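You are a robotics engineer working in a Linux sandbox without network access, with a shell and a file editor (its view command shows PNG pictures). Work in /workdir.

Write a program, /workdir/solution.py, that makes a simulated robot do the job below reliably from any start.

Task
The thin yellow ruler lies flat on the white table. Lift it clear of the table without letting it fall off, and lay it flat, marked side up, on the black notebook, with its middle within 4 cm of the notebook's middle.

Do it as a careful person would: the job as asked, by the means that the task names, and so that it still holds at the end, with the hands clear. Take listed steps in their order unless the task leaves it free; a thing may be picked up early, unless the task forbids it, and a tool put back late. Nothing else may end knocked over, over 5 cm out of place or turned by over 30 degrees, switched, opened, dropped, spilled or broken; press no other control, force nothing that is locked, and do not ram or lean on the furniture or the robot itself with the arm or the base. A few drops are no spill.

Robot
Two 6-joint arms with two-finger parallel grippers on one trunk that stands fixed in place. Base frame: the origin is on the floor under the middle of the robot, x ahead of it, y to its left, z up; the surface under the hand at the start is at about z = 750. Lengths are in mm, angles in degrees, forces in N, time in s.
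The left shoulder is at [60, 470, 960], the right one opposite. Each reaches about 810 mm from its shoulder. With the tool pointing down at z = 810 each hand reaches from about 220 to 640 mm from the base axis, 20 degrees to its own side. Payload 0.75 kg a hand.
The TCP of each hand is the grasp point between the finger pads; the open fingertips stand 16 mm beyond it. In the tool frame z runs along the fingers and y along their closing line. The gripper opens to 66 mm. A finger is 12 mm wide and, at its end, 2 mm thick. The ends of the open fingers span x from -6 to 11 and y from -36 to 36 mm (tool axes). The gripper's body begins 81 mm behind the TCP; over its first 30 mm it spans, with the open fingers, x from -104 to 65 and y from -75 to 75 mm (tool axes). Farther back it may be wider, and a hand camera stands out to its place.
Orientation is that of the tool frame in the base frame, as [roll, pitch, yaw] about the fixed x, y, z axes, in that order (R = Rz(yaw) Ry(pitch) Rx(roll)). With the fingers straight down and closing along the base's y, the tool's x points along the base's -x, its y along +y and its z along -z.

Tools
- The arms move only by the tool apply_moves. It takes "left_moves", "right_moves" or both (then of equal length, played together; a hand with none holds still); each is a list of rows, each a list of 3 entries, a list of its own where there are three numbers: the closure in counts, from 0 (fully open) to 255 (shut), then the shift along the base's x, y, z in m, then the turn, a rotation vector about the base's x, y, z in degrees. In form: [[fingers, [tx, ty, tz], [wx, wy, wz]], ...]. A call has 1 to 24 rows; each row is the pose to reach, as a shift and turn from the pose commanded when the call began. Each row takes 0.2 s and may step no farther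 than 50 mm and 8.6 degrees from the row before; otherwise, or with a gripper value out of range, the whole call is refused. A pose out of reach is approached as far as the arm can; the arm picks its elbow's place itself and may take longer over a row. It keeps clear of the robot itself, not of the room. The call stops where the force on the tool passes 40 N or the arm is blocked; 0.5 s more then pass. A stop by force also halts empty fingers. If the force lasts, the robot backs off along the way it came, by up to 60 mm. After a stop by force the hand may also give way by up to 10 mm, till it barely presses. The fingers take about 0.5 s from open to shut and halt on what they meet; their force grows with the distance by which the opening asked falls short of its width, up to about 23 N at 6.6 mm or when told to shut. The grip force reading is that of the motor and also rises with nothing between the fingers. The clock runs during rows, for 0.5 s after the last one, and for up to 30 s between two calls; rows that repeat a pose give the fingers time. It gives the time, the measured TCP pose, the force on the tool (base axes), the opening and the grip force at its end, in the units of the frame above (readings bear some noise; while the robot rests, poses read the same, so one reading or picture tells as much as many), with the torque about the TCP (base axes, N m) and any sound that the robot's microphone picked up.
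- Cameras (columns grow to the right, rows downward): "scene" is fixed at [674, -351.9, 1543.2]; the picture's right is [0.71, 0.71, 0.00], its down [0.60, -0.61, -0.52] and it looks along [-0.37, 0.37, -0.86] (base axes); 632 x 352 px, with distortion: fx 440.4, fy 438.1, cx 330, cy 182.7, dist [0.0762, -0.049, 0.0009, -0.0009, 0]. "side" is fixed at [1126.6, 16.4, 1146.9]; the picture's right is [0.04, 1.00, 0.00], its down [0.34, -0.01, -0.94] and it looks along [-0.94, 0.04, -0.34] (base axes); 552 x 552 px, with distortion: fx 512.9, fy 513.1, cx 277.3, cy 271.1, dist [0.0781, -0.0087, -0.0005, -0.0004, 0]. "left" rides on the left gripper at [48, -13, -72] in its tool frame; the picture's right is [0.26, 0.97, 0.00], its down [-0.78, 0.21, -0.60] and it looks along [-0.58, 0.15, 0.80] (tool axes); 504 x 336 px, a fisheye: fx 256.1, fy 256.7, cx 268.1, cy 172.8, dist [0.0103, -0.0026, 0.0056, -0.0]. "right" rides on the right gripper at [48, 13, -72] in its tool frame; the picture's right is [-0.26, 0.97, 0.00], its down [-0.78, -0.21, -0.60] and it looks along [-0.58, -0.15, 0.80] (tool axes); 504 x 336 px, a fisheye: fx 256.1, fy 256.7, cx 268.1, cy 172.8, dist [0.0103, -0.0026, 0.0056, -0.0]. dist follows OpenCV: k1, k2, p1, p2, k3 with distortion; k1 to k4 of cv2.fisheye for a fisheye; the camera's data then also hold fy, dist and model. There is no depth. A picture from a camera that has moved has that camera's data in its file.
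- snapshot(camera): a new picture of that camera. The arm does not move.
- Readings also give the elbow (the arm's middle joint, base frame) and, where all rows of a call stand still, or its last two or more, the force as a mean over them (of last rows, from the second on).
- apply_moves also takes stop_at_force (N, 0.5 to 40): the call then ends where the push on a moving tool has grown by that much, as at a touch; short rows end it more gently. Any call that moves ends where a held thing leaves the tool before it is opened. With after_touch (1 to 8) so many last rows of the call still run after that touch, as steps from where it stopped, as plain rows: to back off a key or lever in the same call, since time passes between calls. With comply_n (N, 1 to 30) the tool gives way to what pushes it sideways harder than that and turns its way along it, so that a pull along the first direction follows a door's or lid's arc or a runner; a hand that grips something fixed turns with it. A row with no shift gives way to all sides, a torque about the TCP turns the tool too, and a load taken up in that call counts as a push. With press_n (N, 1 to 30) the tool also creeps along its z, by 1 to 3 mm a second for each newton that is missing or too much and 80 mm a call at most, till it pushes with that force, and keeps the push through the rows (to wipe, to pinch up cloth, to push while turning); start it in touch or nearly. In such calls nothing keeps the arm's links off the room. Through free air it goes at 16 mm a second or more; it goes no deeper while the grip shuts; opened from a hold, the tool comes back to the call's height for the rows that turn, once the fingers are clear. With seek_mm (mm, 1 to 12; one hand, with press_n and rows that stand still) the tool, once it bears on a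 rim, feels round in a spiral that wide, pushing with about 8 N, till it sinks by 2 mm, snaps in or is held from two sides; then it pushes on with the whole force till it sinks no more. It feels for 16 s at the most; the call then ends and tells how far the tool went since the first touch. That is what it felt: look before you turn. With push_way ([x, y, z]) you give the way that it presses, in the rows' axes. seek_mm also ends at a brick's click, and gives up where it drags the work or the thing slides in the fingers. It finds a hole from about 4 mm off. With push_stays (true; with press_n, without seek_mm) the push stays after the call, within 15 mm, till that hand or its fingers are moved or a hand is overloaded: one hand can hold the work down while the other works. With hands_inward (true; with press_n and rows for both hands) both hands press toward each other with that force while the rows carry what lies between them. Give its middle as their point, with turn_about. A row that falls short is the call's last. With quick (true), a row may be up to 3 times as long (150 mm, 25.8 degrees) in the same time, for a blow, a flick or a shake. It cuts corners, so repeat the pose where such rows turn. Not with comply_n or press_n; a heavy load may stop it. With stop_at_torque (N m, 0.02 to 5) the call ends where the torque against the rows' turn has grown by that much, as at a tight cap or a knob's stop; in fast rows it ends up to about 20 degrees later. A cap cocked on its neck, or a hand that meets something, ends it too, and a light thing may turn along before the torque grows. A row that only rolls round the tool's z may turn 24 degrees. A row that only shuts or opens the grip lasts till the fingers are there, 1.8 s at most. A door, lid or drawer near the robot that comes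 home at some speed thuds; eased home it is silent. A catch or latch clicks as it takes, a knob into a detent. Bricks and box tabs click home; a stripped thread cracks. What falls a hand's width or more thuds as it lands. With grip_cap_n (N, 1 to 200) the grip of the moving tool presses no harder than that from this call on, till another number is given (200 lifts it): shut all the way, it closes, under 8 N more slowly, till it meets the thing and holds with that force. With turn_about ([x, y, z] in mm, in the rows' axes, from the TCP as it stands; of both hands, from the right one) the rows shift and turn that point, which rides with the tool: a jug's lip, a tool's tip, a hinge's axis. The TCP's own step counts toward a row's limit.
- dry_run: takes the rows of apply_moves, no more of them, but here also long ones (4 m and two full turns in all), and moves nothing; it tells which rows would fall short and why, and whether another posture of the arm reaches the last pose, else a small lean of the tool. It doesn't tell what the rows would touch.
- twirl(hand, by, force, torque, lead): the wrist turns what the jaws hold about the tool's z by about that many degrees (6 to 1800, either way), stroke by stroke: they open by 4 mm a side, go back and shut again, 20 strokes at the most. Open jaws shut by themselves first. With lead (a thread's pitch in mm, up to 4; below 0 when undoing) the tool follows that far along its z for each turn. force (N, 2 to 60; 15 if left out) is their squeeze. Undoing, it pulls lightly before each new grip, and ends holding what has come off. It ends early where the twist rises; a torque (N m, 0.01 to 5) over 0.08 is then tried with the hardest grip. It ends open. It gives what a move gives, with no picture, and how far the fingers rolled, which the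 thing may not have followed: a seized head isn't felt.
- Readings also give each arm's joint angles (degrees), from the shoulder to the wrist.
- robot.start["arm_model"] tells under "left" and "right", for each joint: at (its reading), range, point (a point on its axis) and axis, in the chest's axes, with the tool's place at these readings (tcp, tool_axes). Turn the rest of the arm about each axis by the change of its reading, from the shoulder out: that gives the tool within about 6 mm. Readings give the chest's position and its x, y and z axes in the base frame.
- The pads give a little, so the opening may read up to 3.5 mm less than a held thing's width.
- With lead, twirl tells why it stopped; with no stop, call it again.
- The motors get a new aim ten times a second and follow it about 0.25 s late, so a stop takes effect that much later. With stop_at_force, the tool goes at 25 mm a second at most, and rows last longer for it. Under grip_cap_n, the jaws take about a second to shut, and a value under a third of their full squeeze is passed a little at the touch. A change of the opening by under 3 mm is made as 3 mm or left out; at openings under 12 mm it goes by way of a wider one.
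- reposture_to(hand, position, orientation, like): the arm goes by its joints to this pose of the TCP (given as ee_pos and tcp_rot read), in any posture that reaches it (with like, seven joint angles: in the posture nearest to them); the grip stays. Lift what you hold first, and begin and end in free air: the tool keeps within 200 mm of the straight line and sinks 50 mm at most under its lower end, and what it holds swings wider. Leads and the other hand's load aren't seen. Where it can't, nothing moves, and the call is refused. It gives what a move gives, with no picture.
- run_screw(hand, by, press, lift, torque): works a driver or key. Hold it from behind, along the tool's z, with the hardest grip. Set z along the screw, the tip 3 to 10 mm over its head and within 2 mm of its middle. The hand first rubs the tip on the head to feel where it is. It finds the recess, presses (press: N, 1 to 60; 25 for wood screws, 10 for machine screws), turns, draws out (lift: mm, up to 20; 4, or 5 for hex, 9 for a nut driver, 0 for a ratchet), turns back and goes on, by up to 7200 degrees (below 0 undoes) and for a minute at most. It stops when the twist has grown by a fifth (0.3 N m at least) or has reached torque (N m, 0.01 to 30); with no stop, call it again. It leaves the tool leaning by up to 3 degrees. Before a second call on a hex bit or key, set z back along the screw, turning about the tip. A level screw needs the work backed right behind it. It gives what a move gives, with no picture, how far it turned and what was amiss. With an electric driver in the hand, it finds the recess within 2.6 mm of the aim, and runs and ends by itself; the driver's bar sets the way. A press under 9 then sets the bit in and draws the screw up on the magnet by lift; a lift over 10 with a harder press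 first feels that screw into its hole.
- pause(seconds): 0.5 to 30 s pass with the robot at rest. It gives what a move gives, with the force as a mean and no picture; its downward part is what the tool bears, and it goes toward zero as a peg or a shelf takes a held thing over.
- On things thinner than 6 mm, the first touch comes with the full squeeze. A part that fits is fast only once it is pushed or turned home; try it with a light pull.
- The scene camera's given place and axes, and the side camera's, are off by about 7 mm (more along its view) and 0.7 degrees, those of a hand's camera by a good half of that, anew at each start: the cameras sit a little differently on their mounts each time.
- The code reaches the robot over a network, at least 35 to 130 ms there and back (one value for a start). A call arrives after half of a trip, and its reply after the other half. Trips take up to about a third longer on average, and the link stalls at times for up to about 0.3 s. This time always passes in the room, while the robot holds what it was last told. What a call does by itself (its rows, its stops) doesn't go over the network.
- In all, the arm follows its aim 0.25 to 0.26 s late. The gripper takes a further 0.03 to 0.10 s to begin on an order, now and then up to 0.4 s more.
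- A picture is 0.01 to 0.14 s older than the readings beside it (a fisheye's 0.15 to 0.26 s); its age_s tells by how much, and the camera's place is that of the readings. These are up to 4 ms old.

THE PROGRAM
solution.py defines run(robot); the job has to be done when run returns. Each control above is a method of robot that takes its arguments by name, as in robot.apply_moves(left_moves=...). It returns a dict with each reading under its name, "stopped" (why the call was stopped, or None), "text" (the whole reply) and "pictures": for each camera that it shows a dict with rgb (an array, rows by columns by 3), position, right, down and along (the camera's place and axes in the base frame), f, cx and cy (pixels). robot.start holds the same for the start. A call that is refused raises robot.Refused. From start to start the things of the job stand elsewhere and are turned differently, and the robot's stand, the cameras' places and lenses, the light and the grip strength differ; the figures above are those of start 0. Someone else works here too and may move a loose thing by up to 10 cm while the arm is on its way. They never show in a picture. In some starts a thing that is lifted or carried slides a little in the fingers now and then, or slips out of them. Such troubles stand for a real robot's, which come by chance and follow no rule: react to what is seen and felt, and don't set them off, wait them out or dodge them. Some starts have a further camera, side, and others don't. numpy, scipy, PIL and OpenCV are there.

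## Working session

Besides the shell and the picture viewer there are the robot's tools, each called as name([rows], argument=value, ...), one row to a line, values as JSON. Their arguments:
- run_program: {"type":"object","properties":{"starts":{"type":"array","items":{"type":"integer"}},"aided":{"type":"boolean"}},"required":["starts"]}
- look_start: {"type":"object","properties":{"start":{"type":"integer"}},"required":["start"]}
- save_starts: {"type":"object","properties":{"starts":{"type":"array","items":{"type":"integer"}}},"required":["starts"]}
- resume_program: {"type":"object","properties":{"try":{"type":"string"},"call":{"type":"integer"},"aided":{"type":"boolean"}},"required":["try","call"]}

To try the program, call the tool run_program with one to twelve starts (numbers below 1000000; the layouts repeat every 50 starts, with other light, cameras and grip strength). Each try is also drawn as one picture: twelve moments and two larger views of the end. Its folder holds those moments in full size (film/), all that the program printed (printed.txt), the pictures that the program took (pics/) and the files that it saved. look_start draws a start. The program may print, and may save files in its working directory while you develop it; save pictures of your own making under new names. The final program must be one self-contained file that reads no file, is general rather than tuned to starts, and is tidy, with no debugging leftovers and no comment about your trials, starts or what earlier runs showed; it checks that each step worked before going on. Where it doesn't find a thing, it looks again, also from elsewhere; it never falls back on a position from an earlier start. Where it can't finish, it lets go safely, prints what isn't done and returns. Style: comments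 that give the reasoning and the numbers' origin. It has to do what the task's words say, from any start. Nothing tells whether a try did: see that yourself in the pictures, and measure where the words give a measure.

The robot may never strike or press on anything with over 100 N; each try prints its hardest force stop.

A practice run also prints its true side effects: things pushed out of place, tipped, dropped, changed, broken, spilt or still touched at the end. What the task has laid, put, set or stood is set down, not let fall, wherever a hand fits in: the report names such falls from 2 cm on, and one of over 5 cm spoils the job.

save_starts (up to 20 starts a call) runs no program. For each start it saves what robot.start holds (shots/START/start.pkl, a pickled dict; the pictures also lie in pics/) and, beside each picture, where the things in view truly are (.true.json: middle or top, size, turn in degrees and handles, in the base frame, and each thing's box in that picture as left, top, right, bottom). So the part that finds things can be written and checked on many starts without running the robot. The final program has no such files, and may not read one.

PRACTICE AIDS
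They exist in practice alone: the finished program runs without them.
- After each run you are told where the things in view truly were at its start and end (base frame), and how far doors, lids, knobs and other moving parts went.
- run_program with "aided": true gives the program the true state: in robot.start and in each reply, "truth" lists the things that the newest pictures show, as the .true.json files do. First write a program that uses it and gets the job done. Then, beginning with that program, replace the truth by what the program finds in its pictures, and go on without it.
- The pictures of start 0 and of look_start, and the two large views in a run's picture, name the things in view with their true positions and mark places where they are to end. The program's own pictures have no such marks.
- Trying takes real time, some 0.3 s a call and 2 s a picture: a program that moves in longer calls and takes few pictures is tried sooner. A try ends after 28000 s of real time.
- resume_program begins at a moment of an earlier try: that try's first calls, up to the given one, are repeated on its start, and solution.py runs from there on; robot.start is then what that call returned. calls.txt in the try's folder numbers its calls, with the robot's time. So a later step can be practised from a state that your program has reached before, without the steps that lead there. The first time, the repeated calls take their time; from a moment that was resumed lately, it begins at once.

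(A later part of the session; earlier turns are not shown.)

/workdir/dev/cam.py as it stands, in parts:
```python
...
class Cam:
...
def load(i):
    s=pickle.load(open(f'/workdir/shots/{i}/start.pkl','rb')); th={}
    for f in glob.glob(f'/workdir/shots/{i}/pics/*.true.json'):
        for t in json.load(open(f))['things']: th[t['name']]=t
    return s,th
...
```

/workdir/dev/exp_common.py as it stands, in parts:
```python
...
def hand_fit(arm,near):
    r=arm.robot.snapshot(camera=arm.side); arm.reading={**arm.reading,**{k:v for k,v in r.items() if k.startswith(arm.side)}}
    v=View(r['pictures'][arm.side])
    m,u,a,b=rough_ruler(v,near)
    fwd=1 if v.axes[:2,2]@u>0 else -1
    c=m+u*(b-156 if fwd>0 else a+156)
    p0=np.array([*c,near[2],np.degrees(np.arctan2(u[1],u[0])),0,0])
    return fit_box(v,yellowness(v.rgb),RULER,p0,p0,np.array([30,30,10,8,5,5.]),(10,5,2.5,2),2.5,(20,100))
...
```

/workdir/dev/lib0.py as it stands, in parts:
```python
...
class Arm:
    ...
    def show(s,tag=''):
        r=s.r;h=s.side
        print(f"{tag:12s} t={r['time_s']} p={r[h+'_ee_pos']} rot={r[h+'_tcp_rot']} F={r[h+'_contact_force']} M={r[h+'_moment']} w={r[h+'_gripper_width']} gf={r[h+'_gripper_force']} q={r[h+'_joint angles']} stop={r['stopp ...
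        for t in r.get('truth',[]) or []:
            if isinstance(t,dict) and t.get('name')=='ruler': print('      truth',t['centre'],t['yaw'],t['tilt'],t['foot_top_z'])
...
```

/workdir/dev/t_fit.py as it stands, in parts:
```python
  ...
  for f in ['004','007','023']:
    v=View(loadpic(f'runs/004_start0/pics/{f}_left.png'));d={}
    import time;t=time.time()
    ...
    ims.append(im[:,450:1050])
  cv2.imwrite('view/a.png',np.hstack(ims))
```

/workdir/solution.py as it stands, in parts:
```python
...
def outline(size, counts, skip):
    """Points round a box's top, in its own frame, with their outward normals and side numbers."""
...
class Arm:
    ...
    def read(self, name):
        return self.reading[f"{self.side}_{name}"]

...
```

run_program(starts=[8,5], aided=true)

```text
start 8: the program crashed; ended at 135 s after 115 calls; force stops 2, the hardest at 51 N; side effects: ruler is still touched; picture: runs/006_start8/film.png
truly, at the start (base frame, mm): ruler middle [417.0, 209.0, 751.0], turned -44.0 degrees; notebook middle [375.0, -139.0, 756.0], turned -12.0 degrees; pencil middle [370.0, 485.0, 754.0], turned 90.0 degrees; top muslin square middle [696.0, 154.0, 757.0], its own corners [[817.0, 54.0, 757.0], [823.0, 268.0, 757.0], [586.0, 266.0, 758.0], [554.0, 24.0, 756.0]], 100% lying open; muslin square middle [695.0, 155.0, 756.0], its own corners [[817.0, 35.0, 753.0], [826.0, 277.0, 761.0], [578.0, 276.0, 754.0], [552.0, 28.0, 756.0]], 100% lying open; muslin square middle [699.0, 157.0, 754.0], its own corners [[833.0, 36.0, 753.0], [831.0, 287.0, 753.0], [571.0, 280.0, 752.0], [553.0, 24.0, 752.0]], 100% lying open; muslin square middle [702.0, 163.0, 751.0], its own corners [[849.0, 51.0, 751.0], [837.0, 278.0, 751.0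], [573.0, 290.0, 751.0], [543.0, 29.0, 752.0]], 100% lying open; muslin square middle [706.0, 157.0, 755.0], its own corners [[832.0, 49.0, 755.0], [848.0, 269.0, 755.0], [583.0, 289.0, 754.0], [552.0, 19.0, 752.0]], 100% lying open; muslin square middle [706.0, 161.0, 753.0], its own corners [[845.0, 42.0, 752.0], [834.0, 289.0, 752.0], [582.0, 290.0, 753.0], [555.0, 20.0, 752.0]], 100% lying open; muslin square middle [710.0, 165.0, 753.0], its own corners [[843.0, 50.0, 753.0], [849.0, 279.0, 751.0], [599.0, 290.0, 753.0], [541.0, 38.0, 751.0]], 100% lying open; muslin square middle [709.0, 161.0, 750.0], its own corners [[853.0, 43.0, 750.0], [845.0, 286.0, 750.0], [584.0, 290.0, 750.0], [547.0, 23.0, 751.0]], 100% lying open; muslin square middle [712.0, 157.0, 752.0], its own corners [[842.0, 38.0, 752.0], [852.0, 282.0, 750.0], [593.0, 286.0, 752.0], [556.0, 20.0, 751.0]], 100% lying open
truly, at the end (base frame, mm): ruler middle [409.0, 163.0, 800.0], turned -43.0 degrees; notebook middle [375.0, -139.0, 756.0], turned -12.0 degrees; pencil middle [370.0, 485.0, 754.0], turned 90.0 degrees; top muslin square middle [696.0, 154.0, 757.0], its own corners [[817.0, 54.0, 757.0], [823.0, 268.0, 757.0], [586.0, 266.0, 758.0], [554.0, 24.0, 756.0]], 100% lying open; muslin square middle [695.0, 155.0, 756.0], its own corners [[817.0, 35.0, 753.0], [826.0, 277.0, 761.0], [578.0, 276.0, 754.0], [552.0, 28.0, 756.0]], 100% lying open; muslin square middle [702.0, 163.0, 751.0], its own corners [[849.0, 51.0, 751.0], [837.0, 278.0, 751.0], [573.0, 290.0, 751.0], [543.0, 29.0, 752.0]], 100% lying open; muslin square middle [699.0, 157.0, 754.0], its own corners [[833.0, 36.0, 753.0], [831.0, 287.0, 753.0], [571.0, 280.0, 752.0], [553.0, 24.0, 752.0]], 100% lying open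; muslin square middle [706.0, 157.0, 755.0], its own corners [[832.0, 49.0, 755.0], [848.0, 269.0, 755.0], [583.0, 289.0, 754.0], [552.0, 19.0, 752.0]], 100% lying open; muslin square middle [706.0, 161.0, 753.0], its own corners [[845.0, 42.0, 752.0], [834.0, 289.0, 752.0], [582.0, 290.0, 753.0], [555.0, 20.0, 752.0]], 100% lying open; muslin square middle [710.0, 165.0, 753.0], its own corners [[843.0, 50.0, 753.0], [849.0, 279.0, 751.0], [599.0, 290.0, 753.0], [541.0, 38.0, 751.0]], 100% lying open; muslin square middle [709.0, 161.0, 750.0], its own corners [[853.0, 43.0, 750.0], [845.0, 286.0, 750.0], [584.0, 290.0, 750.0], [547.0, 23.0, 751.0]], 100% lying open; muslin square middle [712.0, 157.0, 752.0], its own corners [[842.0, 38.0, 752.0], [852.0, 282.0, 750.0], [593.0, 286.0, 752.0], [556.0, 20.0, 751.0]], 100% lying open
fit [406.7 196.6 754.2 -44.4  -2.    2.6] rollerr -2.2->0.6 gap 9.3 went 11.2 preload 6.2 tcpz 766.4 F [-3.2, 3.2, 28.8]
  width 33.3 33.3 err [-3.8 -0.3 -3.3] [ 0.1  0.4 -0.2] [413.0, 201.0, 782.0] yaw -45.0 tilt 1 z [780.0, 785.0]
  width 33.0 err [-2.4  0.7  0.6] [-0.   0.7  0.3] [415.0, 203.0, 785.0] yaw -44.0 tilt 1 z [780.0, 789.0]
  put [417.0, 201.0, 751.0] yaw -44.0 tilt 0 z [750.0, 753.0]
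lean 15 off 0 heading -44.0
  fit [416.6 201.1 754.1 -45.4   0.9  -0.1] rollerr 0.3->-0.0 gap 6.7 went 8.1 preload 8.0 tcpz 767.7 F [-12.7, 11.6, 30.5]
  width 44.9 33.0 err [-3.2 -6.2 11.6] [-0.2 -0.2 -1.2] [406.0, 183.0, 798.0] yaw -46.0 tilt 0 z [795.0, 801.0]
  width 33.0 err [-0.7 -3.4  3. ] [-0.9  0.6  0.1] [408.0, 186.0, 790.0] yaw -45.0 tilt 1 z [787.0, 792.0]
  put [409.0, 188.0, 751.0] yaw -45.0 tilt 0 z [750.0, 753.0]
lean 30 off 0 heading -44.99999999999999
  fit [409.5 187.4 752.8 -46.4   1.2  -0.3] rollerr -0.3->-0.8 gap 11.4 went 10.8 preload 8.2 tcpz 768.9 F [-17.7, 17.9, 24.7]
  width 33.0 33.0 err [-0.6  3.5 -2.8] [0.3 0.3 0.3] [407.0, 185.0, 784.0] yaw -44.0 tilt 0 z [782.0, 786.0]
  width 33.0 err [-3.9  1.7 -3.2] [ 0.3  1.  -0.2] [404.0, 184.0, 784.0] yaw -45.0 tilt 1 z [780.0, 787.0]
  put [412.0, 178.0, 751.0] yaw -45.0 tilt 0 z [750.0, 753.0]
lean 30 off 50 heading -45.0
  fit [413.4 175.3 752.7 -45.2   0.9  -0.2] rollerr -0.6->-1.5 gap 13.7 went 12.7 preload 10.4 tcpz 769.6 F [-18.8, 11.6, 26.5]
  width 41.8 33.0 err [-2.1 -9.3 11.9] [-1.8 -1.4 -1. ] [409.0, 163.0, 800.0] yaw -43.0 tilt 2 z [793.0, 808.0]
Traceback (most recent call last):
  File "solution.py", line 312, in run
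    L.move(p+UP*35+[0,-60,0],turn([0,0,25])@A); L.move(p+UP*35,A); L.reading=robot.pause(seconds=3)
    ~~~~~~^^^^^^^^^^^^^^^^^^^^^^^^^^^^^^^^^^^^
  File "solution.py", line 245, in move
    q = self.solve(tcp0 + t * (tcp - tcp0), turn(t * rot) @ axes0, q)
  File "solution.py", line 213, in solve
    p, a, jacobian = self.forward(q)
                     ~~~~~~~~~~~~^^^
  File "solution.py", line 202, in forward
    for step, pivot, hinge in zip(turn(self.hinges * (q - self.home)[:, None]), self.pivots, self.hinges):
                                                      ~~^~~~~~~~~~~
TypeError: unsupported operand type(s) for -: 'NoneType' and 'float'

start 5: the program ran to its end; ended at 188 s after 165 calls; force stops 4, the hardest at 60 N; side effects: none; picture: runs/006_start5/film.png
truly, at the start (base frame, mm): ruler middle [490.0, 134.0, 751.0], turned -68.0 degrees; notebook middle [509.0, -177.0, 756.0], turned -175.0 degrees; pencil middle [377.0, 500.0, 754.0], turned 90.0 degrees
truly, at the end (base frame, mm): ruler middle [497.0, 121.0, 751.0], turned -65.0 degrees; notebook middle [509.0, -177.0, 756.0], turned -175.0 degrees; top muslin square middle [746.0, 104.0, 757.0], its own corners [[867.0, 4.0, 757.0], [873.0, 218.0, 757.0], [636.0, 216.0, 758.0], [604.0, -26.0, 756.0]], 100% lying open; muslin square middle [745.0, 105.0, 756.0], its own corners [[867.0, -15.0, 753.0], [876.0, 227.0, 761.0], [628.0, 226.0, 754.0], [602.0, -22.0, 756.0]], 100% lying open; muslin square middle [752.0, 113.0, 751.0], its own corners [[899.0, 1.0, 751.0], [887.0, 228.0, 751.0], [623.0, 240.0, 751.0], [593.0, -21.0, 752.0]], 100% lying open; muslin square middle [749.0, 107.0, 754.0], its own corners [[883.0, -14.0, 753.0], [881.0, 237.0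, 753.0], [621.0, 230.0, 752.0], [603.0, -26.0, 752.0]], 100% lying open; muslin square middle [756.0, 107.0, 755.0], its own corners [[882.0, -1.0, 755.0], [898.0, 219.0, 755.0], [633.0, 239.0, 754.0], [602.0, -31.0, 752.0]], 100% lying open; muslin square middle [756.0, 111.0, 753.0], its own corners [[895.0, -8.0, 752.0], [884.0, 239.0, 752.0], [632.0, 240.0, 753.0], [605.0, -30.0, 752.0]], 100% lying open; muslin square middle [760.0, 115.0, 753.0], its own corners [[893.0, 0.0, 753.0], [899.0, 229.0, 751.0], [649.0, 240.0, 753.0], [591.0, -12.0, 751.0]], 100% lying open; muslin square middle [759.0, 111.0, 750.0], its own corners [[903.0, -7.0, 750.0], [895.0, 236.0, 750.0], [634.0, 240.0, 750.0], [597.0, -27.0, 751.0]], 100% lying open; muslin square middle [762.0, 107.0, 752.0], its own corners [[892.0, -12.0, 752.0], [902.0, 232.0, 750.0], [643.0, 236.0, 752.0], [606.0, -29.0, 751.0]], 100% lying open; pencil middle [377.0, 500.0, 754.0], turned 90.0 degrees
767.7 F [3.0, -0.7, 12.9]
  width 33.3 33.1 err [ 3.  -0.9  0.1] [-0.  -0.2  0.2] [483.0, 124.0, 787.0] yaw -63.0 tilt 1 z [785.0, 789.0]
  width 33.1 err [-0.9 -2.8  1.4] [-0.7  0.4  0.1] [479.0, 122.0, 788.0] yaw -63.0 tilt 0 z [786.0, 790.0]
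  put [479.0, 125.0, 751.0] yaw -63.0 tilt 0 z [750.0, 753.0]
lean 15 off 0 heading -63.00000000000001
  fit [486.6 109.  750.  -66.5  -0.3  -0.8] rollerr -0.1->-0.3 gap 11.3 went 7.1 preload 13.4 tcpz 769.3 F [-3.1, 4.1, 22.1]
  width 32.8 32.8 err [-0.8  0.8 -6.9] [ 0.5  0.6 -0.1] [478.0, 125.0, 779.0] yaw -64.0 tilt 1 z [776.0, 782.0]
  width 32.8 err [-4.1 -2.3 -2.9] [-0.2  1.2  0.3] [475.0, 122.0, 783.0] yaw -63.0 tilt 1 z [781.0, 785.0]
  put [480.0, 126.0, 751.0] yaw -64.0 tilt 0 z [750.0, 753.0]
lean 30 off 0 heading -64.0
  fit [488.8 109.5 752.9 -66.5   0.4  -1.9] rollerr 0.1->0.1 gap 11.5 went 9.6 preload 12.0 tcpz 770.3 F [-12.0, 10.2, 19.7]
  width 32.8 32.8 err [-2.8  0.4 -6.1] [0.6 0.7 0.2] [479.0, 126.0, 780.0] yaw -63.0 tilt 1 z [777.0, 783.0]
  width 32.8 err [-3.9 -0.5 -2.3] [-0.2  0.8 -0.1] [478.0, 125.0, 784.0] yaw -64.0 tilt 1 z [782.0, 786.0]
  put [484.0, 124.0, 751.0] yaw -63.0 tilt 0 z [750.0, 753.0]
lean 30 off 50 heading -63.0
  fit [492.8 104.  753.2 -66.    0.4  -1.6] rollerr -0.6->0.4 gap 10.3 went 8.8 preload 11.6 tcpz 769.9 F [-15.6, 11.1, 21.1]
  width 56.8 32.8 err [ 1.7 -3.3 12.5] [-0.5 -0.8 -0.6] [487.0, 121.0, 800.0] yaw -64.0 tilt 1 z [795.0, 804.0]
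  width 32.8 err [-4.4 -0.5 -1.7] [-0.1  1.  -0.1] [481.0, 124.0, 784.0] yaw -64.0 tilt 1 z [782.0, 787.0]
  put [487.0, 122.0, 751.0] yaw -64.0 tilt 0 z [750.0, 753.0]
lean 40 off 0 heading -63.99999999999999
  fit [496.8 107.3 753.8 -65.8   1.2  -2.8] rollerr 0.5->-0.5 gap 11.4 went 11.0 preload 10.4 tcpz 769.3 F [-9.3, 9.1, 17.2]
  width 32.8 32.8 err [-4.1  3.1 -8. ] [0.6 0.9 0.1] [483.0, 125.0, 778.0] yaw -64.0 tilt 1 z [775.0, 782.0]
  width 32.8 err [-3.7  0.1 -2.8] [-0.2  1.3 -0.2] [483.0, 122.0, 783.0] yaw -64.0 tilt 1 z [781.0, 785.0]
  put [488.0, 118.0, 751.0] yaw -64.0 tilt 0 z [750.0, 753.0]
lean 40 off 80 heading -64.0
  fit [496.9  99.2 752.4 -66.1   1.3  -2.2] rollerr 0.5->0.0 gap 13.5 went 13.4 preload 10.0 tcpz 768.2 F [-14.1, 9.0, 22.1]
  width 32.8 32.8 err [-5.1  1.4 -8.2] [ 0.3  0.9 -0.1] [490.0, 123.0, 778.0] yaw -65.0 tilt 1 z [775.0, 780.0]
  width 32.8 err [-2.7  0.6 -2.7] [ 0.2  0.6 -0.2] [492.0, 122.0, 783.0] yaw -66.0 tilt 0 z [781.0, 785.0]
  put [497.0, 121.0, 751.0] yaw -65.0 tilt 0 z [750.0, 753.0]
```

```bash
cd /workdir; head -18 runs/006_start8/printed.txt; head -13 runs/006_start5/printed.txt; grep -i -n "stop\|force" runs/006_start*/calls.txt | head
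```

```text
lean 0 off 0 heading -44.00000000000001
  fit [416.1 209.1 754.3 -45.8   0.8  -0.3] rollerr 0.2->-0.3 gap 9.1 went 10.4 preload 7.7 tcpz 766.4 F [-16.1, 12.3, 22.9]
  width 33.3 33.0 err [ 3.   3.1 -4.4] [ 0.4  0.2 -0. ] [417.0, 203.0, 782.0] yaw -44.0 tilt 1 z [780.0, 784.0]
  width 33.0 err [-2.6 -0.9 -2.1] [-0.2  0.8  0.7] [411.0, 199.0, 784.0] yaw -43.0 tilt 0 z [783.0, 786.0]
  put [414.0, 201.0, 751.0] yaw -44.0 tilt 0 z [750.0, 753.0]
lean 0 off 50 heading -43.99999999999999
  fit [413.6 198.4 754.  -45.8   0.9  -0.2] rollerr 0.6->-0.0 gap 12.3 went 14.3 preload 6.2 tcpz 765.9 F [-2.7, 3.0, 24.1]
  width 33.0 33.0 err [ 2.9 -0.7 -2.8] [ 0.3 -0.   0. ] [414.0, 196.0, 784.0] yaw -43.0 tilt 0 z [782.0, 785.0]
  width 33.0 err [-1.   0.2  0.3] [-0.2  0.9  0.3] [411.0, 197.0, 786.0] yaw -43.0 tilt 1 z [784.0, 789.0]
  put [411.0, 197.0, 751.0] yaw -43.0 tilt 0 z [750.0, 753.0]
lean 0 off 100 heading -42.99999999999999
  fit [406.7 196.6 754.2 -44.4  -2.    2.6] rollerr -2.2->0.6 gap 9.3 went 11.2 preload 6.2 tcpz 766.4 F [-3.2, 3.2, 28.8]
  width 33.3 33.3 err [-3.8 -0.3 -3.3] [ 0.1  0.4 -0.2] [413.0, 201.0, 782.0] yaw -45.0 tilt 1 z [780.0, 785.0]
  width 33.0 err [-2.4  0.7  0.6] [-0.   0.7  0.3] [415.0, 203.0, 785.0] yaw -44.0 tilt 1 z [780.0, 789.0]
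  put [417.0, 201.0, 751.0] yaw -44.0 tilt 0 z [750.0, 753.0]
lean 15 off 0 heading -44.0
  fit [416.6 201.1 754.1 -45.4   0.9  -0.1] rollerr 0.3->-0.0 gap 6.7 went 8.1 preload 8.0 tcpz 767.7 F [-12.7, 11.6, 30.5]
  width 44.9 33.0 err [-3.2 -6.2 11.6] [-0.2 -0.2 -1.2] [406.0, 183.0, 798.0] yaw -46.0 tilt 0 z [795.0, 801.0]
lean 0 off 0 heading -68.0
  fit [435.2 249.7 747.5 -71.1  -0.6  -0.5] rollerr -1.7->-3.8 gap 18.1 went 8.9 preload 11.7 tcpz 768.8 F [-3.3, 0.7, 22.4]
  width 43.5 0.0 err [-3.2 -6.4 14.7] [-0.7  0.4  0.4] [490.0, 134.0, 751.0] yaw -68.0 tilt 0 z [750.0, 753.0]
  width 0.0 err [-5.2 -0.5  0.7] [-0.5  0.8  0.1] [490.0, 134.0, 751.0] yaw -68.0 tilt 0 z [750.0, 753.0]
  put [490.0, 134.0, 751.0] yaw -68.0 tilt 0 z [750.0, 753.0]
lean 0 off 50 heading -68.0
  fit [486.3 123.6 747.7 -71.   -0.7   0.5] rollerr -0.6->-1.1 gap 12.3 went 6.3 preload 13.3 tcpz 766.1 F [-11.4, 7.4, 27.7]
  width 51.3 32.8 err [ 3.4  2.2 15.8] [-0.1 -0.3  0.7] [489.0, 132.0, 803.0] yaw -65.0 tilt 1 z [800.0, 806.0]
  width 32.8 err [-0.3 -2.8  1.7] [-0.7  0.5 -0. ] [484.0, 126.0, 789.0] yaw -66.0 tilt 1 z [786.0, 792.0]
  put [482.0, 129.0, 751.0] yaw -66.0 tilt 0 z [750.0, 753.0]
lean 0 off 100 heading -66.0
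  fit [484.8 107.5 748.3 -69.   -0.7  -0.3] rollerr -0.1->-1.6 gap 9.3 went 2.0 preload 6.3 tcpz 767.7 F [3.0, -0.7, 12.9]
  width 33.3 33.1 err [ 3.  -0.9  0.1] [-0.  -0.2  0.2] [483.0, 124.0, 787.0] yaw -63.0 tilt 1 z [785.0, 789.0]
```

```bash
cd /workdir
python3 - <<'E'
import sys; sys.path.insert(0,'dev')
from cam import *
import os
ims=[]
for i in (4,8):
    s,th=load(i); im=Cam(s['pictures']['scene']).top(z=833,x=(-200,400),y=(-700,700),res=2)[:,:,::-1]
    im=np.clip(im*2.5,0,255).astype(np.uint8)
    for x in (0,100,150,200): cv2.line(im,(330,(400-x)//2),(370,(400-x)//2),(0,255,0),1); cv2.putText(im,str(x),(372,(400-x)//2+4),0,.4,(0,255,0))
    ims.append(im)
fs=sorted(f for f in os.listdir('runs/006_start5/pics') if f.endswith('left.png'))[1:4]
row=np.hstack([cv2.imread('runs/006_start5/pics/'+f) for f in fs])
top=np.hstack(ims); W=max(top.shape[1],row.shape[1])
pad=lambda a:np.pad(a,((0,0),(0,W-a.shape[1]),(0,0)))
cv2.imwrite('view/a.png',np.vstack([pad(top),pad(row)]))
E
```

```text
(no output)
```

View /workdir/view/a.png

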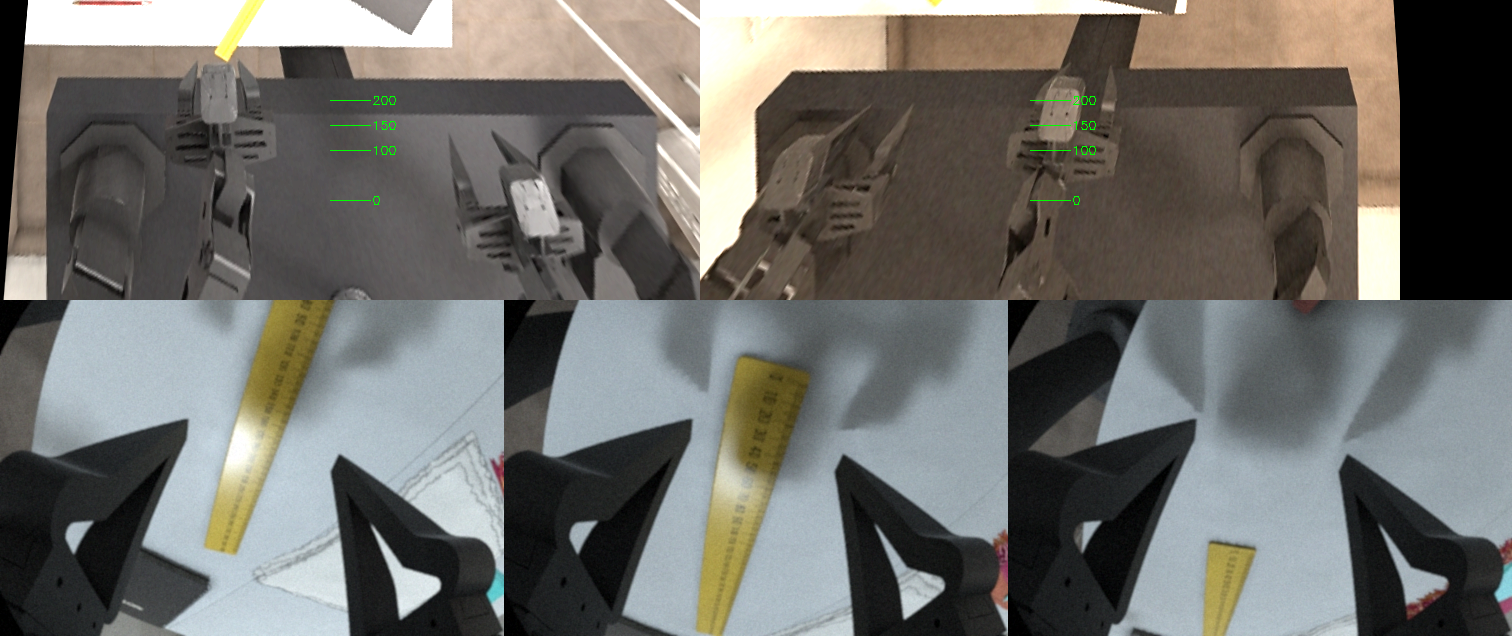

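```bash
cd /workdir
mkdir -p src; cat > src/10_geometry.py <<'E'
"""Lay the yellow ruler on the black notebook.

The ruler is about 3 mm thick, enough to be pinched by its long edges if both
fingertips touch the table. So the hand is levelled from its own picture of the
ruler, feels for the table, pinches, and carries the ruler low. Where no arm
reaches both things, one arm first sets the ruler down within the other's reach.
Every round starts with a fresh look, so a slip or a moved thing is simply dealt
with in the next round. Lengths are in mm, angles in degrees, in the base frame.
"""
from collections import namedtuple

import cv2
import numpy as np
from scipy import ndimage
from scipy.optimize import least_squares
from scipy.spatial.transform import Rotation

TABLE_Z = 750.0                 # from the robot's description; the hands feel for the exact height
RULER = (312.0, 34.0, 2.6)      # length, width and thickness of the things, as measured
BOOK = (210.0, 155.0, 13.0)
UP = np.array([0.0, 0.0, 1.0])


def turn(rotvec):
    return Rotation.from_rotvec(rotvec, degrees=True).as_matrix()


def turn_between(a, b):
    """The rotation vector, in base axes, that takes the axes a to the axes b."""
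    return Rotation.from_matrix(b @ a.T).as_rotvec(degrees=True)


def way(heading):
    """The level unit vector(s) of a heading about z."""
    a = np.radians(heading)
    return np.stack([np.cos(a), np.sin(a), np.zeros_like(a)], -1)


def heading_of(vector):
    return np.degrees(np.arctan2(vector[..., 1], vector[..., 0]))


def wrap(angle, period=360.0):
    return (angle + period / 2) % period - period / 2


def apart(a, b):
    """Distance as seen from above."""
    return np.linalg.norm((a - b)[..., :2], axis=-1)


def ramp(value, low, high):
    return np.clip((value - low) / (high - low), 0, 1)


def tool_axes(heading, lean):
    """Fingers down, closing across the heading, the tips leaning forward along it."""
    return turn([0, 0, heading]) @ turn([0, -lean, 0]) @ np.diag([-1.0, 1.0, -1.0])


E
cat > src/20_vision.py <<'E'
# ---------------------------------------------------------------- seeing

# The part of the table plane that an arm can reach, with half a ruler to spare.
AREA = np.array([[120.0, -560.0], [900.0, 640.0]])
CELL = 4.0


class View:
    """One picture with its camera, the colours scaled so that the table is white (1, 1, 1)."""

    def __init__(self, picture, tcp=None):
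        self.tcp = tcp                                  # only for a camera that rides on a hand
        self.place = np.array(picture["position"], float)
        axes = np.column_stack([picture["right"], picture["down"], picture["along"]])
        self.axes = Rotation.from_matrix(axes).as_matrix()
        self.focal = np.array([picture["f"], picture.get("fy", picture["f"])])
        self.centre = np.array([picture["cx"], picture["cy"]])
        self.dist = np.r_[picture.get("dist", []), np.zeros(5)]
        self.fisheye = picture.get("model") == "fisheye"
        self.rgb = np.asarray(picture["rgb"], np.float32)
        top, seen = self.from_above(TABLE_Z)
        # The table is the largest thing that is bright in all three colours.
        colours = top[seen] if seen.any() else self.rgb.reshape(-1, 3)
        low, high = np.percentile(colours.min(1), [80, 97])
        white = np.median(colours[(colours.min(1) >= low) & (colours.min(1) <= high)], axis=0)
        self.rgb = self.rgb / np.maximum(white, 1)

    def pixels(self, points):
        x, y, z = np.moveaxis((points - self.place) @ self.axes, -1, 0)
        k = self.dist
        if self.fisheye:
            r = np.hypot(x, y) + 1e-9
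            t = np.arctan2(r, z)
            gain = t * np.polyval([k[3], k[2], k[1], k[0], 1], np.minimum(t * t, 2.5)) / r
            u, v = x * gain, y * gain
        else:
            x, y = x / np.maximum(z, 1), y / np.maximum(z, 1)
            r2 = np.minimum(x * x + y * y, 1.5)         # the polynomial only holds near the picture
            gain = np.polyval([k[4], k[1], k[0], 1], r2)
            u = x * gain + 2 * k[2] * x * y + k[3] * (r2 + 2 * x * x)
            v = y * gain + 2 * k[3] * x * y + k[2] * (r2 + 2 * y * y)
        return np.stack([u, v], -1) * self.focal + self.centre

    def shows(self, uv):
        rows, columns = self.rgb.shape[:2]
        return ((uv >= 2) & (uv <= [columns - 3, rows - 3])).all(-1)

    def from_above(self, z):
        """The picture redrawn on the level plane at z (rows along x), and which cells it covers."""
        points = area_points(z)
        uv = self.pixels(points).astype(np.float32)
        top = cv2.remap(self.rgb, uv[..., 0], uv[..., 1], cv2.INTER_LINEAR)
        seen = self.shows(uv)
        if self.tcp is not None:
            # At a grazing angle, a hand's few degrees of error distort the plane beyond use.
            seen &= apart(points, self.place) < 3 * (self.place[2] - z)
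        return top, seen


def area_points(z):
    x, y = np.meshgrid(*(np.arange(low, high, CELL) for low, high in AREA.T), indexing="ij")
    return np.stack([x, y, np.full(x.shape, z)], -1)


def yellowness(rgb):
    """About 0.7 on the ruler, 0 on anything grey; the green term keeps red and orange low."""
    return np.minimum(rgb[..., 0], 1.15 * rgb[..., 1]) - rgb[..., 2]


def colour_classes(top, seen):
    """Soft maps of yellow, of other strong colours, of table white and of black."""
    most, least = top.max(-1), top.min(-1)
    lit = ramp(most, 0.25, 0.4) * seen
    share = yellowness(top) / np.maximum(most, 0.1)
    yellow = lit * ramp(share, 0.2, 0.45) * ramp(top[..., 1] / np.maximum(top[..., 0], 0.1), 0.6, 0.7)
    colourful = lit * ramp(1 - least / np.maximum(most, 0.1), 0.35, 0.5)
    white = seen * ramp(least, 0.4, 0.7) * (1 - ramp(share, 0.08, 0.2))
    black = seen * (1 - ramp(most, 0.3, 0.55))
    return yellow, np.maximum(colourful - yellow, 0), white, black


def box_mask(size, heading, grow=0.0):
    """A turned rectangle on the grid of the view from above."""
    half = int((np.hypot(size[0], size[1]) / 2 + 1.5 * abs(grow)) / CELL) + 2
    x, y = np.mgrid[-half:half + 1, -half:half + 1] * CELL
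    c, s, _ = way(heading)
    beyond = np.maximum(np.abs(x * c + y * s) - size[0] / 2, np.abs(y * c - x * s) - size[1] / 2)
    return beyond.astype(np.float32)


def match_box(inner, rim, size, z, count):
    """The best places for a rectangle with a high mean of `inner` in it and of `rim` round it.

    What is hidden or out of the picture counts as nothing either way, so a thing is
    still found where an arm covers part of it. Gives (score, middle, heading) tuples.
    """
    headings = np.arange(0, 180, 4.0)
    scores = []
    for heading in headings:
        beyond = box_mask(size, heading, 20)
        score = 0
        for image, mask in ((inner, beyond < -1), (rim, (beyond > 3) & (beyond < 18))):
            kernel = mask.astype(np.float32) / mask.sum()
            score = score + cv2.filter2D(image.astype(np.float32), -1, kernel, borderType=cv2.BORDER_CONSTANT)
        scores.append(score)
    best, which = np.max(scores, 0), np.argmax(scores, 0)
    points, found = area_points(z), []
    for _ in range(count):
        cell = np.unravel_index(best.argmax(), best.shape)
        found.append((best[cell], points[cell], headings[which[cell]]))
        best[apart(points, points[cell]) < 50] = -np.inf
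    return found


def box_axes(pose):
    """A pose is the middle of the top face, the heading, and the tilts about the base's x and y."""
    return turn([pose[4], pose[5], 0]) @ turn([0, 0, pose[3]])


def box_outline(size):
    """Points round a box's top in its own frame, their outward normals, and the side of each."""
    points, normals, sides = [], [], []
    for side, (axis, sign) in enumerate([(0, 1), (0, -1), (1, 1), (1, -1)]):
        half = size[1 - axis] / 2 - 3                   # the corners are blurred
        count = int(np.clip(half, 24, 80))
        normal = sign * np.eye(3)[axis]
        points.append(normal * size[axis] / 2 + np.outer(np.linspace(-half, half, count), np.eye(3)[1 - axis]))
        normals.append(np.tile(normal, (count, 1)))
        sides.append(np.full(count, side))
    return np.vstack(points), np.vstack(normals), np.concatenate(sides)


def fit_box(view, image, size, pose):
    """Fit a box's outline to the edges where `image` falls off outward, to a fraction of a pixel.

    Gives the pose and the share of each side (front end, rear end, left, right) that was found.
    """
    local, normals, sides = box_outline(size)
    prior = pose = np.array(pose, float)
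    if view.tcp is None:                                # a fixed camera is off by about 7 mm and 0.7 degrees
        sigma, reaches = np.array([20, 20, 8, 5, 1.5, 1.5]), (8, 4, 2)
    else:                                               # a hand by up to 6 degrees
        sigma, reaches = np.array([30, 30, 10, 8, 4, 4]), (20, 10, 5, 2.5, 2)
    for reach in reaches:
        # Where a side face is turned to the camera, its lower edge forms the outline.
        facing = ((view.place - pose[:3]) @ box_axes(pose) - local) * normals
        rim = local - np.outer(facing.sum(1) > 0, UP) * size[2]

        def project(p, shift=0.0):
            return view.pixels(p[:3] + (rim + shift) @ box_axes(p).T)

        uv = project(pose)
        along = project(pose, np.cross(UP, normals)) - uv
        out = along[:, ::-1] * [1, -1] / (np.linalg.norm(along, axis=1, keepdims=True) + 1e-9)
        out *= np.sign(((project(pose, normals) - uv) * out).sum(1, keepdims=True))
        steps = np.arange(-reach - 2, reach + 2.1, 0.5)
        line = uv[:, None] + steps[:, None] * out[:, None]
        profile = ndimage.map_coordinates(image, [line[..., 1], line[..., 0]], order=1, mode="nearest")
        fall = -ndimage.gaussian_filter1d(profile, 2.0, axis=1, order=1, mode="nearest") * view.shows(line)
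        k = fall[:, 4:-4].argmax(1) + 4
        a, b, c = (fall[np.arange(len(k)), k + d] for d in (-1, 0, 1))
        # A full step of 0.7 falls by about 0.1 a sample; grain stays under 0.01.
        good = (b > 0.018) & (b >= a) & (b >= c) & (a > 0) & (c > 0)
        edge = uv + out * (steps[k] + 0.25 * (a - c) / np.minimum(a - 2 * b + c, -1e-9))[:, None]

        def misses(p):
            return ((project(p) - edge) * out).sum(1)

        def residuals(p):                               # Cauchy loss: fingers and glare make false edges
            miss = misses(p)[good] / max(0.3, reach / 6)
            return np.r_[np.sign(miss) * np.sqrt(np.log1p(miss ** 2)), (p - prior) / sigma]

        pose = least_squares(residuals, pose, x_scale=sigma, max_nfev=20).x
    hit = good & (np.abs(misses(pose)) < 1.2)
    return pose, np.array([hit[sides == side].mean() for side in range(4)])


# middle, heading: where the thing is in the base frame, as well as this camera can tell.
# pose: the fit in the camera's own, slightly wrong, idea of that frame. sides: see fit_box.
Sighting = namedtuple("Sighting", "middle heading pose sides score view")


def sighting(view, pose, sides, score, z):
    origin, middle = view.place, pose[:3]
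    if view.tcp is not None:                            # the thing lies level, so its tilt is the hand's error
        origin, middle = (view.tcp + (p - view.tcp) @ turn([pose[4], pose[5], 0]) for p in (origin, middle))
    middle = origin + (middle - origin) * (z - origin[2]) / (middle[2] - origin[2])
    return Sighting(middle, pose[3], pose, sides, score, view)


def find_ruler(view, z):
    """The ruler, with its top at about z; None unless an end and a good part of both edges show."""
    yellow, other, white, _ = colour_classes(*view.from_above(z))
    # Yellow stripes in a cloth lose by the colours beside them.
    for score, middle, heading in match_box(yellow - other - 0.7 * white, -(yellow + 2 * other), RULER, z, 2):
        if score > 0.12:
            pose, sides = fit_box(view, yellowness(view.rgb), RULER, [*middle, heading, 0, 0])
            if sides[:2].max() > 0.5 and sides[2:].min() > 0.2:
                return sighting(view, pose, sides, score, z)
    return None


def find_book(view):
    """The notebook; None unless enough of its outline shows to fix it both ways."""
    z = TABLE_Z + BOOK[2]
    yellow, other, white, black = colour_classes(*view.from_above(z))
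    darkness = -np.minimum(view.rgb.min(-1), 1)
    found = []
    for score, middle, heading in match_box(0.3 * black - white - other, white, BOOK, z, 3):
        if score > 0.3:
            pose, sides = fit_box(view, darkness, BOOK, [*middle, heading, 0, 0])
            if min(sides[:2].max(), sides[2:].max()) > 0.3 and sides.mean() > 0.35:
                found.append(sighting(view, pose, sides, score + sides.mean(), z))
    return max(found, key=lambda s: s.score, default=None)


E
cat > dev/t_det.py <<'E'
import sys,time,pickle; sys.path.insert(0,'dev')
exec(open('src/10_geometry.py').read()+open('src/20_vision.py').read())
from cam import load
np.set_printoptions(precision=2,suppress=True,linewidth=200)
cams=sys.argv[1].split(','); res=[]
t0=time.time()
for i in range(int(sys.argv[2]),int(sys.argv[3])):
    s,th=load(i)
    for c in cams:
        if c not in s['pictures']: continue
        v=View(s['pictures'][c],np.array(s[c+'_ee_pos']) if c in('left','right') else None)
        for n,f in(('ruler',find_ruler(v,752.6)),('notebook',find_book(v))):
            if f is None: res.append((c,n,i,None)); continue
            e=f.middle[:2]-th[n]['centre'][:2]; dy=wrap(f.heading-th[n]['yaw']-(90 if n=='notebook' else 0),180)
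            res.append((c,n,i,np.linalg.norm(e),dy,f.score,f.sides,f.pose[4:]))
print('time',time.time()-t0)
for c in cams:
  for n in('ruler','notebook'):
    R=[r for r in res if r[0]==c and r[1]==n]; G=[r for r in R if r[3] is not None]
    print(c,n,'missed',[r[2] for r in R if r[3] is None])
    if G: print('  err pct50/90/max',np.percentile([r[3] for r in G],[50,90,100]),'yaw',np.percentile([abs(r[4]) for r in G],[50,90,100]),'score min/10/50',np.percentile([r[5] for r in G],[0,10,50]))
    for r in G:
        if r[3]>35 or abs(r[4])>6: print('   BAD',r[2],round(r[3]),round(r[4]),round(r[5],2),r[6],r[7])
E
export OMP_NUM_THREADS=1; (python3 dev/t_det.py scene,side 0 60 > view/o1.txt &  python3 dev/t_det.py left,right 0 60 > view/o2.txt; wait); cat view/o1.txt view/o2.txt
```

```text
time 70.50577044487
scene ruler missed []
  err pct50/90/max [10.86 19.93 31.95] yaw [0.41 0.87 1.66] score min/10/50 [0.64 0.91 0.96]
scene notebook missed []
  err pct50/90/max [10.13 20.29 31.78] yaw [0.54 1.3  3.55] score min/10/50 [1.47 1.7  2.  ]
side ruler missed []
  err pct50/90/max [10.52 21.97 37.96] yaw [0.77 1.23 2.31] score min/10/50 [0.77 0.91 0.97]
   BAD 10 38 -1 0.9 [1. 1. 1. 1.] [-0.35 -0.02]
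side notebook missed [1]
  err pct50/90/max [ 8.57 25.34 65.79] yaw [ 0.71  1.75 89.94] score min/10/50 [1.31 1.53 1.84]
   BAD 0 38 -3 1.73 [0.95 1.   0.94 0.95] [3.06 1.66]
   BAD 22 31 90 1.37 [0.   1.   0.76 0.25] [0.3  0.26]
   BAD 42 66 -88 1.34 [0.   1.   0.28 0.69] [-1.96 -1.32]
   BAD 46 37 1 1.54 [0.24 1.   0.88 0.9 ] [-0.59 -0.06]
time 84.49638271331787
left ruler missed [4, 19, 27, 54, 59]
  err pct50/90/max [29.79 47.53 58.67] yaw [1.68 3.6  6.53] score min/10/50 [0.38 0.56 0.85]
   BAD 0 44 1 0.82 [0.17 1.   0.91 1.  ] [-2.81 -6.91]
   BAD 1 57 -3 0.93 [1.   0.38 1.   0.91] [7.48 4.56]
   BAD 5 51 -2 0.64 [1.   0.   0.68 0.75] [-1.94  6.38]
   BAD 6 40 2 0.99 [1. 1. 1. 1.] [-3.94  5.51]
   BAD 16 37 -1 0.93 [1.   0.29 1.   1.  ] [-2.62  5.83]
   BAD 23 37 -3 0.84 [1. 1. 1. 1.] [-1.11  4.93]
   BAD 24 42 -2 0.89 [1.   0.25 0.91 1.  ] [3.23 5.34]
   BAD 28 39 0 0.79 [1.   0.21 0.93 0.85] [1.73 6.77]
   BAD 29 41 1 0.93 [1. 1. 1. 1.] [1.86 5.78]
   BAD 31 59 -1 0.96 [0.83 1.   1.   1.  ] [7.01 9.32]
   BAD 34 41 -1 0.91 [0.96 1.   1.   0.81] [1.59 4.52]
   BAD 37 42 1 0.9 [1. 1. 1. 1.] [-2.95  8.37]
   BAD 38 50 4 0.82 [1.   0.83 0.99 1.  ] [-1.63  6.96]
   BAD 39 36 0 0.92 [1.   1.   1.   0.96] [-2.92  5.02]
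   BAD 40 49 -3 0.59 [1.   1.   1.   0.81] [4.8  9.23]
   BAD 43 46 1 0.85 [1. 1. 1. 1.] [0.11 6.86]
   BAD 44 23 -7 0.95 [0.33 1.   0.97 1.  ] [ 0.05 -1.22]
   BAD 46 36 -2 0.8 [0.75 0.04 0.93 0.82] [-0.73  3.25]
   BAD 49 45 2 0.94 [0.71 1.   1.   0.89] [ 5.82 11.32]
   BAD 51 37 -3 0.74 [1.   1.   1.   0.86] [5.67 3.28]
   BAD 58 50 -1 0.93 [1. 1. 1. 1.] [-5.08  6.2 ]
left notebook missed [0, 1, 4, 5, 7, 8, 9, 11, 14, 17, 18, 19, 22, 23, 24, 25, 28, 30, 31, 32, 33, 34, 35, 36, 37, 38, 39, 40, 41, 42, 43, 44, 46, 48, 50, 51, 52, 53, 54, 55, 56, 58, 59]
  err pct50/90/max [ 80.15 215.64 311.41] yaw [56.96 88.   89.51] score min/10/50 [1.01 1.04 1.14]
   BAD 2 311 -34 1.07 [0.07 0.34 0.01 1.  ] [-21.14  19.85]
   BAD 3 81 -90 1.01 [0.   1.   0.31 0.23] [-3.46  4.66]
   BAD 10 69 4 1.14 [1.   0.36 0.55 0.01] [-1.76 -0.77]
   BAD 13 45 -5 1.21 [0.72 0.45 0.96 0.15] [-0.91  0.67]
   BAD 15 80 -57 1.18 [0.04 0.99 0.88 0.21] [ 14.17 -30.47]
   BAD 20 45 -88 1.08 [1.   0.12 0.28 0.42] [ 7.59 -2.85]
   BAD 21 154 60 1.12 [0.03 0.96 0.78 0.16] [ 18.79 -31.59]
   BAD 26 138 -65 1.06 [0.09 0.96 0.69 0.17] [ 24.64 -33.02]
   BAD 27 291 85 1.02 [1.   0.   0.06 0.41] [-27.87  14.61]
   BAD 29 166 86 1.08 [0.41 0.   0.01 0.99] [-7.33  5.5 ]
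   BAD 45 98 89 1.22 [0.65 0.99 0.4  0.  ] [8.39 3.95]
   BAD 49 141 84 1.11 [0.41 0.08 0.05 1.  ] [-12.52  -1.32]
right ruler missed [0, 2, 3, 4, 5, 6, 11, 14, 17, 18, 19, 20, 21, 22, 25, 27, 29, 34, 40, 41, 42, 45, 48, 49, 52, 53, 54, 55, 58]
  err pct50/90/max [ 20.34  39.78 104.54] yaw [ 1.88  6.14 19.73] score min/10/50 [0.15 0.3  0.57]
   BAD 8 51 5 0.49 [0.   1.   0.57 0.42] [-5.13  0.56]
   BAD 9 72 -4 0.56 [0.   0.83 0.56 0.57] [-1.27  1.13]
   BAD 26 30 8 0.3 [0.   1.   0.28 0.29] [-1.83  3.87]
   BAD 28 40 -6 0.29 [0.   1.   0.29 0.29] [1.4  0.73]
   BAD 36 39 6 0.29 [0.   1.   0.33 0.34] [-0.6  -0.78]
   BAD 51 35 -3 0.76 [0.12 1.   0.82 1.  ] [-1.07  3.95]
   BAD 59 105 -20 0.67 [1.   0.   0.33 0.68] [ -6.65 -12.28]
right notebook missed [1, 8, 14, 22, 24, 26, 27, 40, 44, 46, 48, 50, 51]
  err pct50/90/max [ 14.58  35.37 215.68] yaw [ 2.8   6.   76.51] score min/10/50 [1.04 1.21 1.55]
   BAD 4 14 -7 1.56 [0.57 0.84 0.66 1.  ] [2.39 2.43]
   BAD 9 69 -4 1.09 [0.35 0.01 0.53 0.54] [0.43 1.05]
   BAD 15 53 -4 1.6 [0.8  0.86 0.05 1.  ] [-4.3   4.62]
   BAD 28 4 -6 1.64 [0.47 0.82 0.71 0.88] [1.42 1.15]
   BAD 34 216 -77 1.05 [0.04 1.   0.4  0.01] [14.05  6.57]
   BAD 37 35 1 1.6 [0.93 0.24 0.97 0.88] [-5.71  8.73]
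   BAD 41 199 19 1.09 [0.15 0.34 0.01 1.  ] [18.99  4.5 ]
   BAD 49 35 6 1.24 [0.23 0.55 0.66 0.93] [-1.85  1.37]
   BAD 54 4 -8 1.61 [0.97 0.78 0.55 1.  ] [1.98 2.89]
```

```bash
cd /workdir; python3 - <<'E'
s=open('src/20_vision.py').read()
s=s.replace("""            pose, sides = fit_box(view, yellowness(view.rgb), RULER, [*middle, heading, 0, 0])
""","""            # Its side faces lie in shade, so the yellow ends with the top face.
            pose, sides = fit_box(view, yellowness(view.rgb), (*RULER[:2], 0), [*middle, heading, 0, 0])
""")
s=s.replace("""            if min(sides[:2].max(), sides[2:].max()) > 0.3 and sides.mean() > 0.35:
""","""            if np.sort(sides)[1] > 0.3 and sides.mean() > 0.5 and np.hypot(*pose[4:]) < 12:
""")
s=s.replace("None unless enough of its outline shows to fix it both ways.","None unless three sides show, as two don't tell its length from its width.")
open('src/20_vision.py','w').write(s)
E
export OMP_NUM_THREADS=1; (python3 dev/t_det.py scene,side 0 60 > view/o1.txt &  python3 dev/t_det.py left,right 0 60 > view/o2.txt; wait); cat view/o1.txt view/o2.txt
```

```text
time 73.58968734741211
scene ruler missed []
  err pct50/90/max [11.19 19.17 30.63] yaw [0.34 0.92 1.3 ] score min/10/50 [0.64 0.91 0.96]
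scene notebook missed []
  err pct50/90/max [10.13 20.29 31.78] yaw [0.54 1.3  3.55] score min/10/50 [1.47 1.7  2.  ]
side ruler missed []
  err pct50/90/max [ 9.77 21.36 34.57] yaw [0.64 1.6  3.09] score min/10/50 [0.77 0.91 0.97]
side notebook missed [1, 22, 42, 48]
  err pct50/90/max [ 8.32 22.46 37.8 ] yaw [0.5  1.67 5.17] score min/10/50 [1.45 1.58 1.85]
   BAD 0 38 -3 1.73 [0.95 1.   0.94 0.95] [3.06 1.66]
   BAD 46 37 1 1.54 [0.24 1.   0.88 0.9 ] [-0.59 -0.06]
time 91.11340951919556
left ruler missed [4, 19, 27, 54, 59]
  err pct50/90/max [13.98 30.88 63.11] yaw [1.79 3.61 6.6 ] score min/10/50 [0.38 0.56 0.85]
   BAD 0 63 1 0.82 [0.17 1.   0.91 1.  ] [ -3.94 -10.86]
   BAD 31 37 -1 0.96 [0.88 1.   1.   1.  ] [5.44 5.53]
   BAD 44 10 -7 0.95 [0.38 1.   0.96 1.  ] [-1.59 -3.07]
   BAD 46 37 -2 0.8 [0.75 0.12 0.91 0.82] [-0.85  3.38]
left notebook missed [0, 1, 2, 3, 4, 5, 7, 8, 9, 10, 11, 14, 15, 17, 18, 19, 20, 21, 22, 23, 24, 25, 26, 27, 28, 29, 30, 31, 32, 33, 34, 35, 36, 37, 38, 39, 40, 41, 42, 43, 44, 46, 48, 49, 50, 51, 52, 53, 54, 55, 56, 58, 59]
  err pct50/90/max [21.06 66.03 97.71] yaw [ 2.12 38.3  88.68] score min/10/50 [1.21 1.22 1.29]
   BAD 13 45 -5 1.21 [0.72 0.45 0.96 0.15] [-0.91  0.67]
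   BAD 45 98 89 1.22 [0.65 0.99 0.4  0.  ] [8.39 3.95]
right ruler missed [0, 2, 3, 4, 5, 6, 11, 14, 17, 18, 19, 20, 21, 22, 25, 27, 29, 34, 40, 41, 42, 45, 48, 49, 52, 53, 54, 55, 58]
  err pct50/90/max [15.75 40.14 80.06] yaw [ 1.85  6.18 19.34] score min/10/50 [0.15 0.3  0.57]
   BAD 8 35 5 0.49 [0.   1.   0.56 0.42] [-2.6  -1.65]
   BAD 9 80 -5 0.56 [0.   0.92 0.56 0.57] [2.26 0.38]
   BAD 26 42 7 0.3 [0.   1.   0.28 0.28] [-0.25  1.52]
   BAD 28 37 -7 0.29 [0.   1.   0.28 0.29] [ 0.85 -0.13]
   BAD 36 40 6 0.29 [0.   1.   0.31 0.34] [-0.45 -0.8 ]
   BAD 51 36 -3 0.76 [0.12 1.   0.82 0.99] [-1.03  4.18]
   BAD 59 74 -19 0.67 [1.   0.   0.31 0.66] [ -3.36 -13.48]
right notebook missed [1, 8, 9, 14, 22, 23, 24, 26, 27, 34, 40, 41, 44, 46, 48, 50, 51, 56, 59]
  err pct50/90/max [14.53 30.15 52.61] yaw [2.72 5.42 7.72] score min/10/50 [1.24 1.41 1.6 ]
   BAD 4 14 -7 1.56 [0.57 0.84 0.66 1.  ] [2.39 2.43]
   BAD 15 53 -4 1.6 [0.8  0.86 0.05 1.  ] [-4.3   4.62]
   BAD 28 4 -6 1.64 [0.47 0.82 0.71 0.88] [1.42 1.15]
   BAD 37 35 1 1.6 [0.93 0.24 0.97 0.88] [-5.71  8.73]
   BAD 49 35 6 1.24 [0.23 0.55 0.66 0.93] [-1.85  1.37]
   BAD 54 4 -8 1.61 [0.97 0.78 0.55 1.  ] [1.98 2.89]
```

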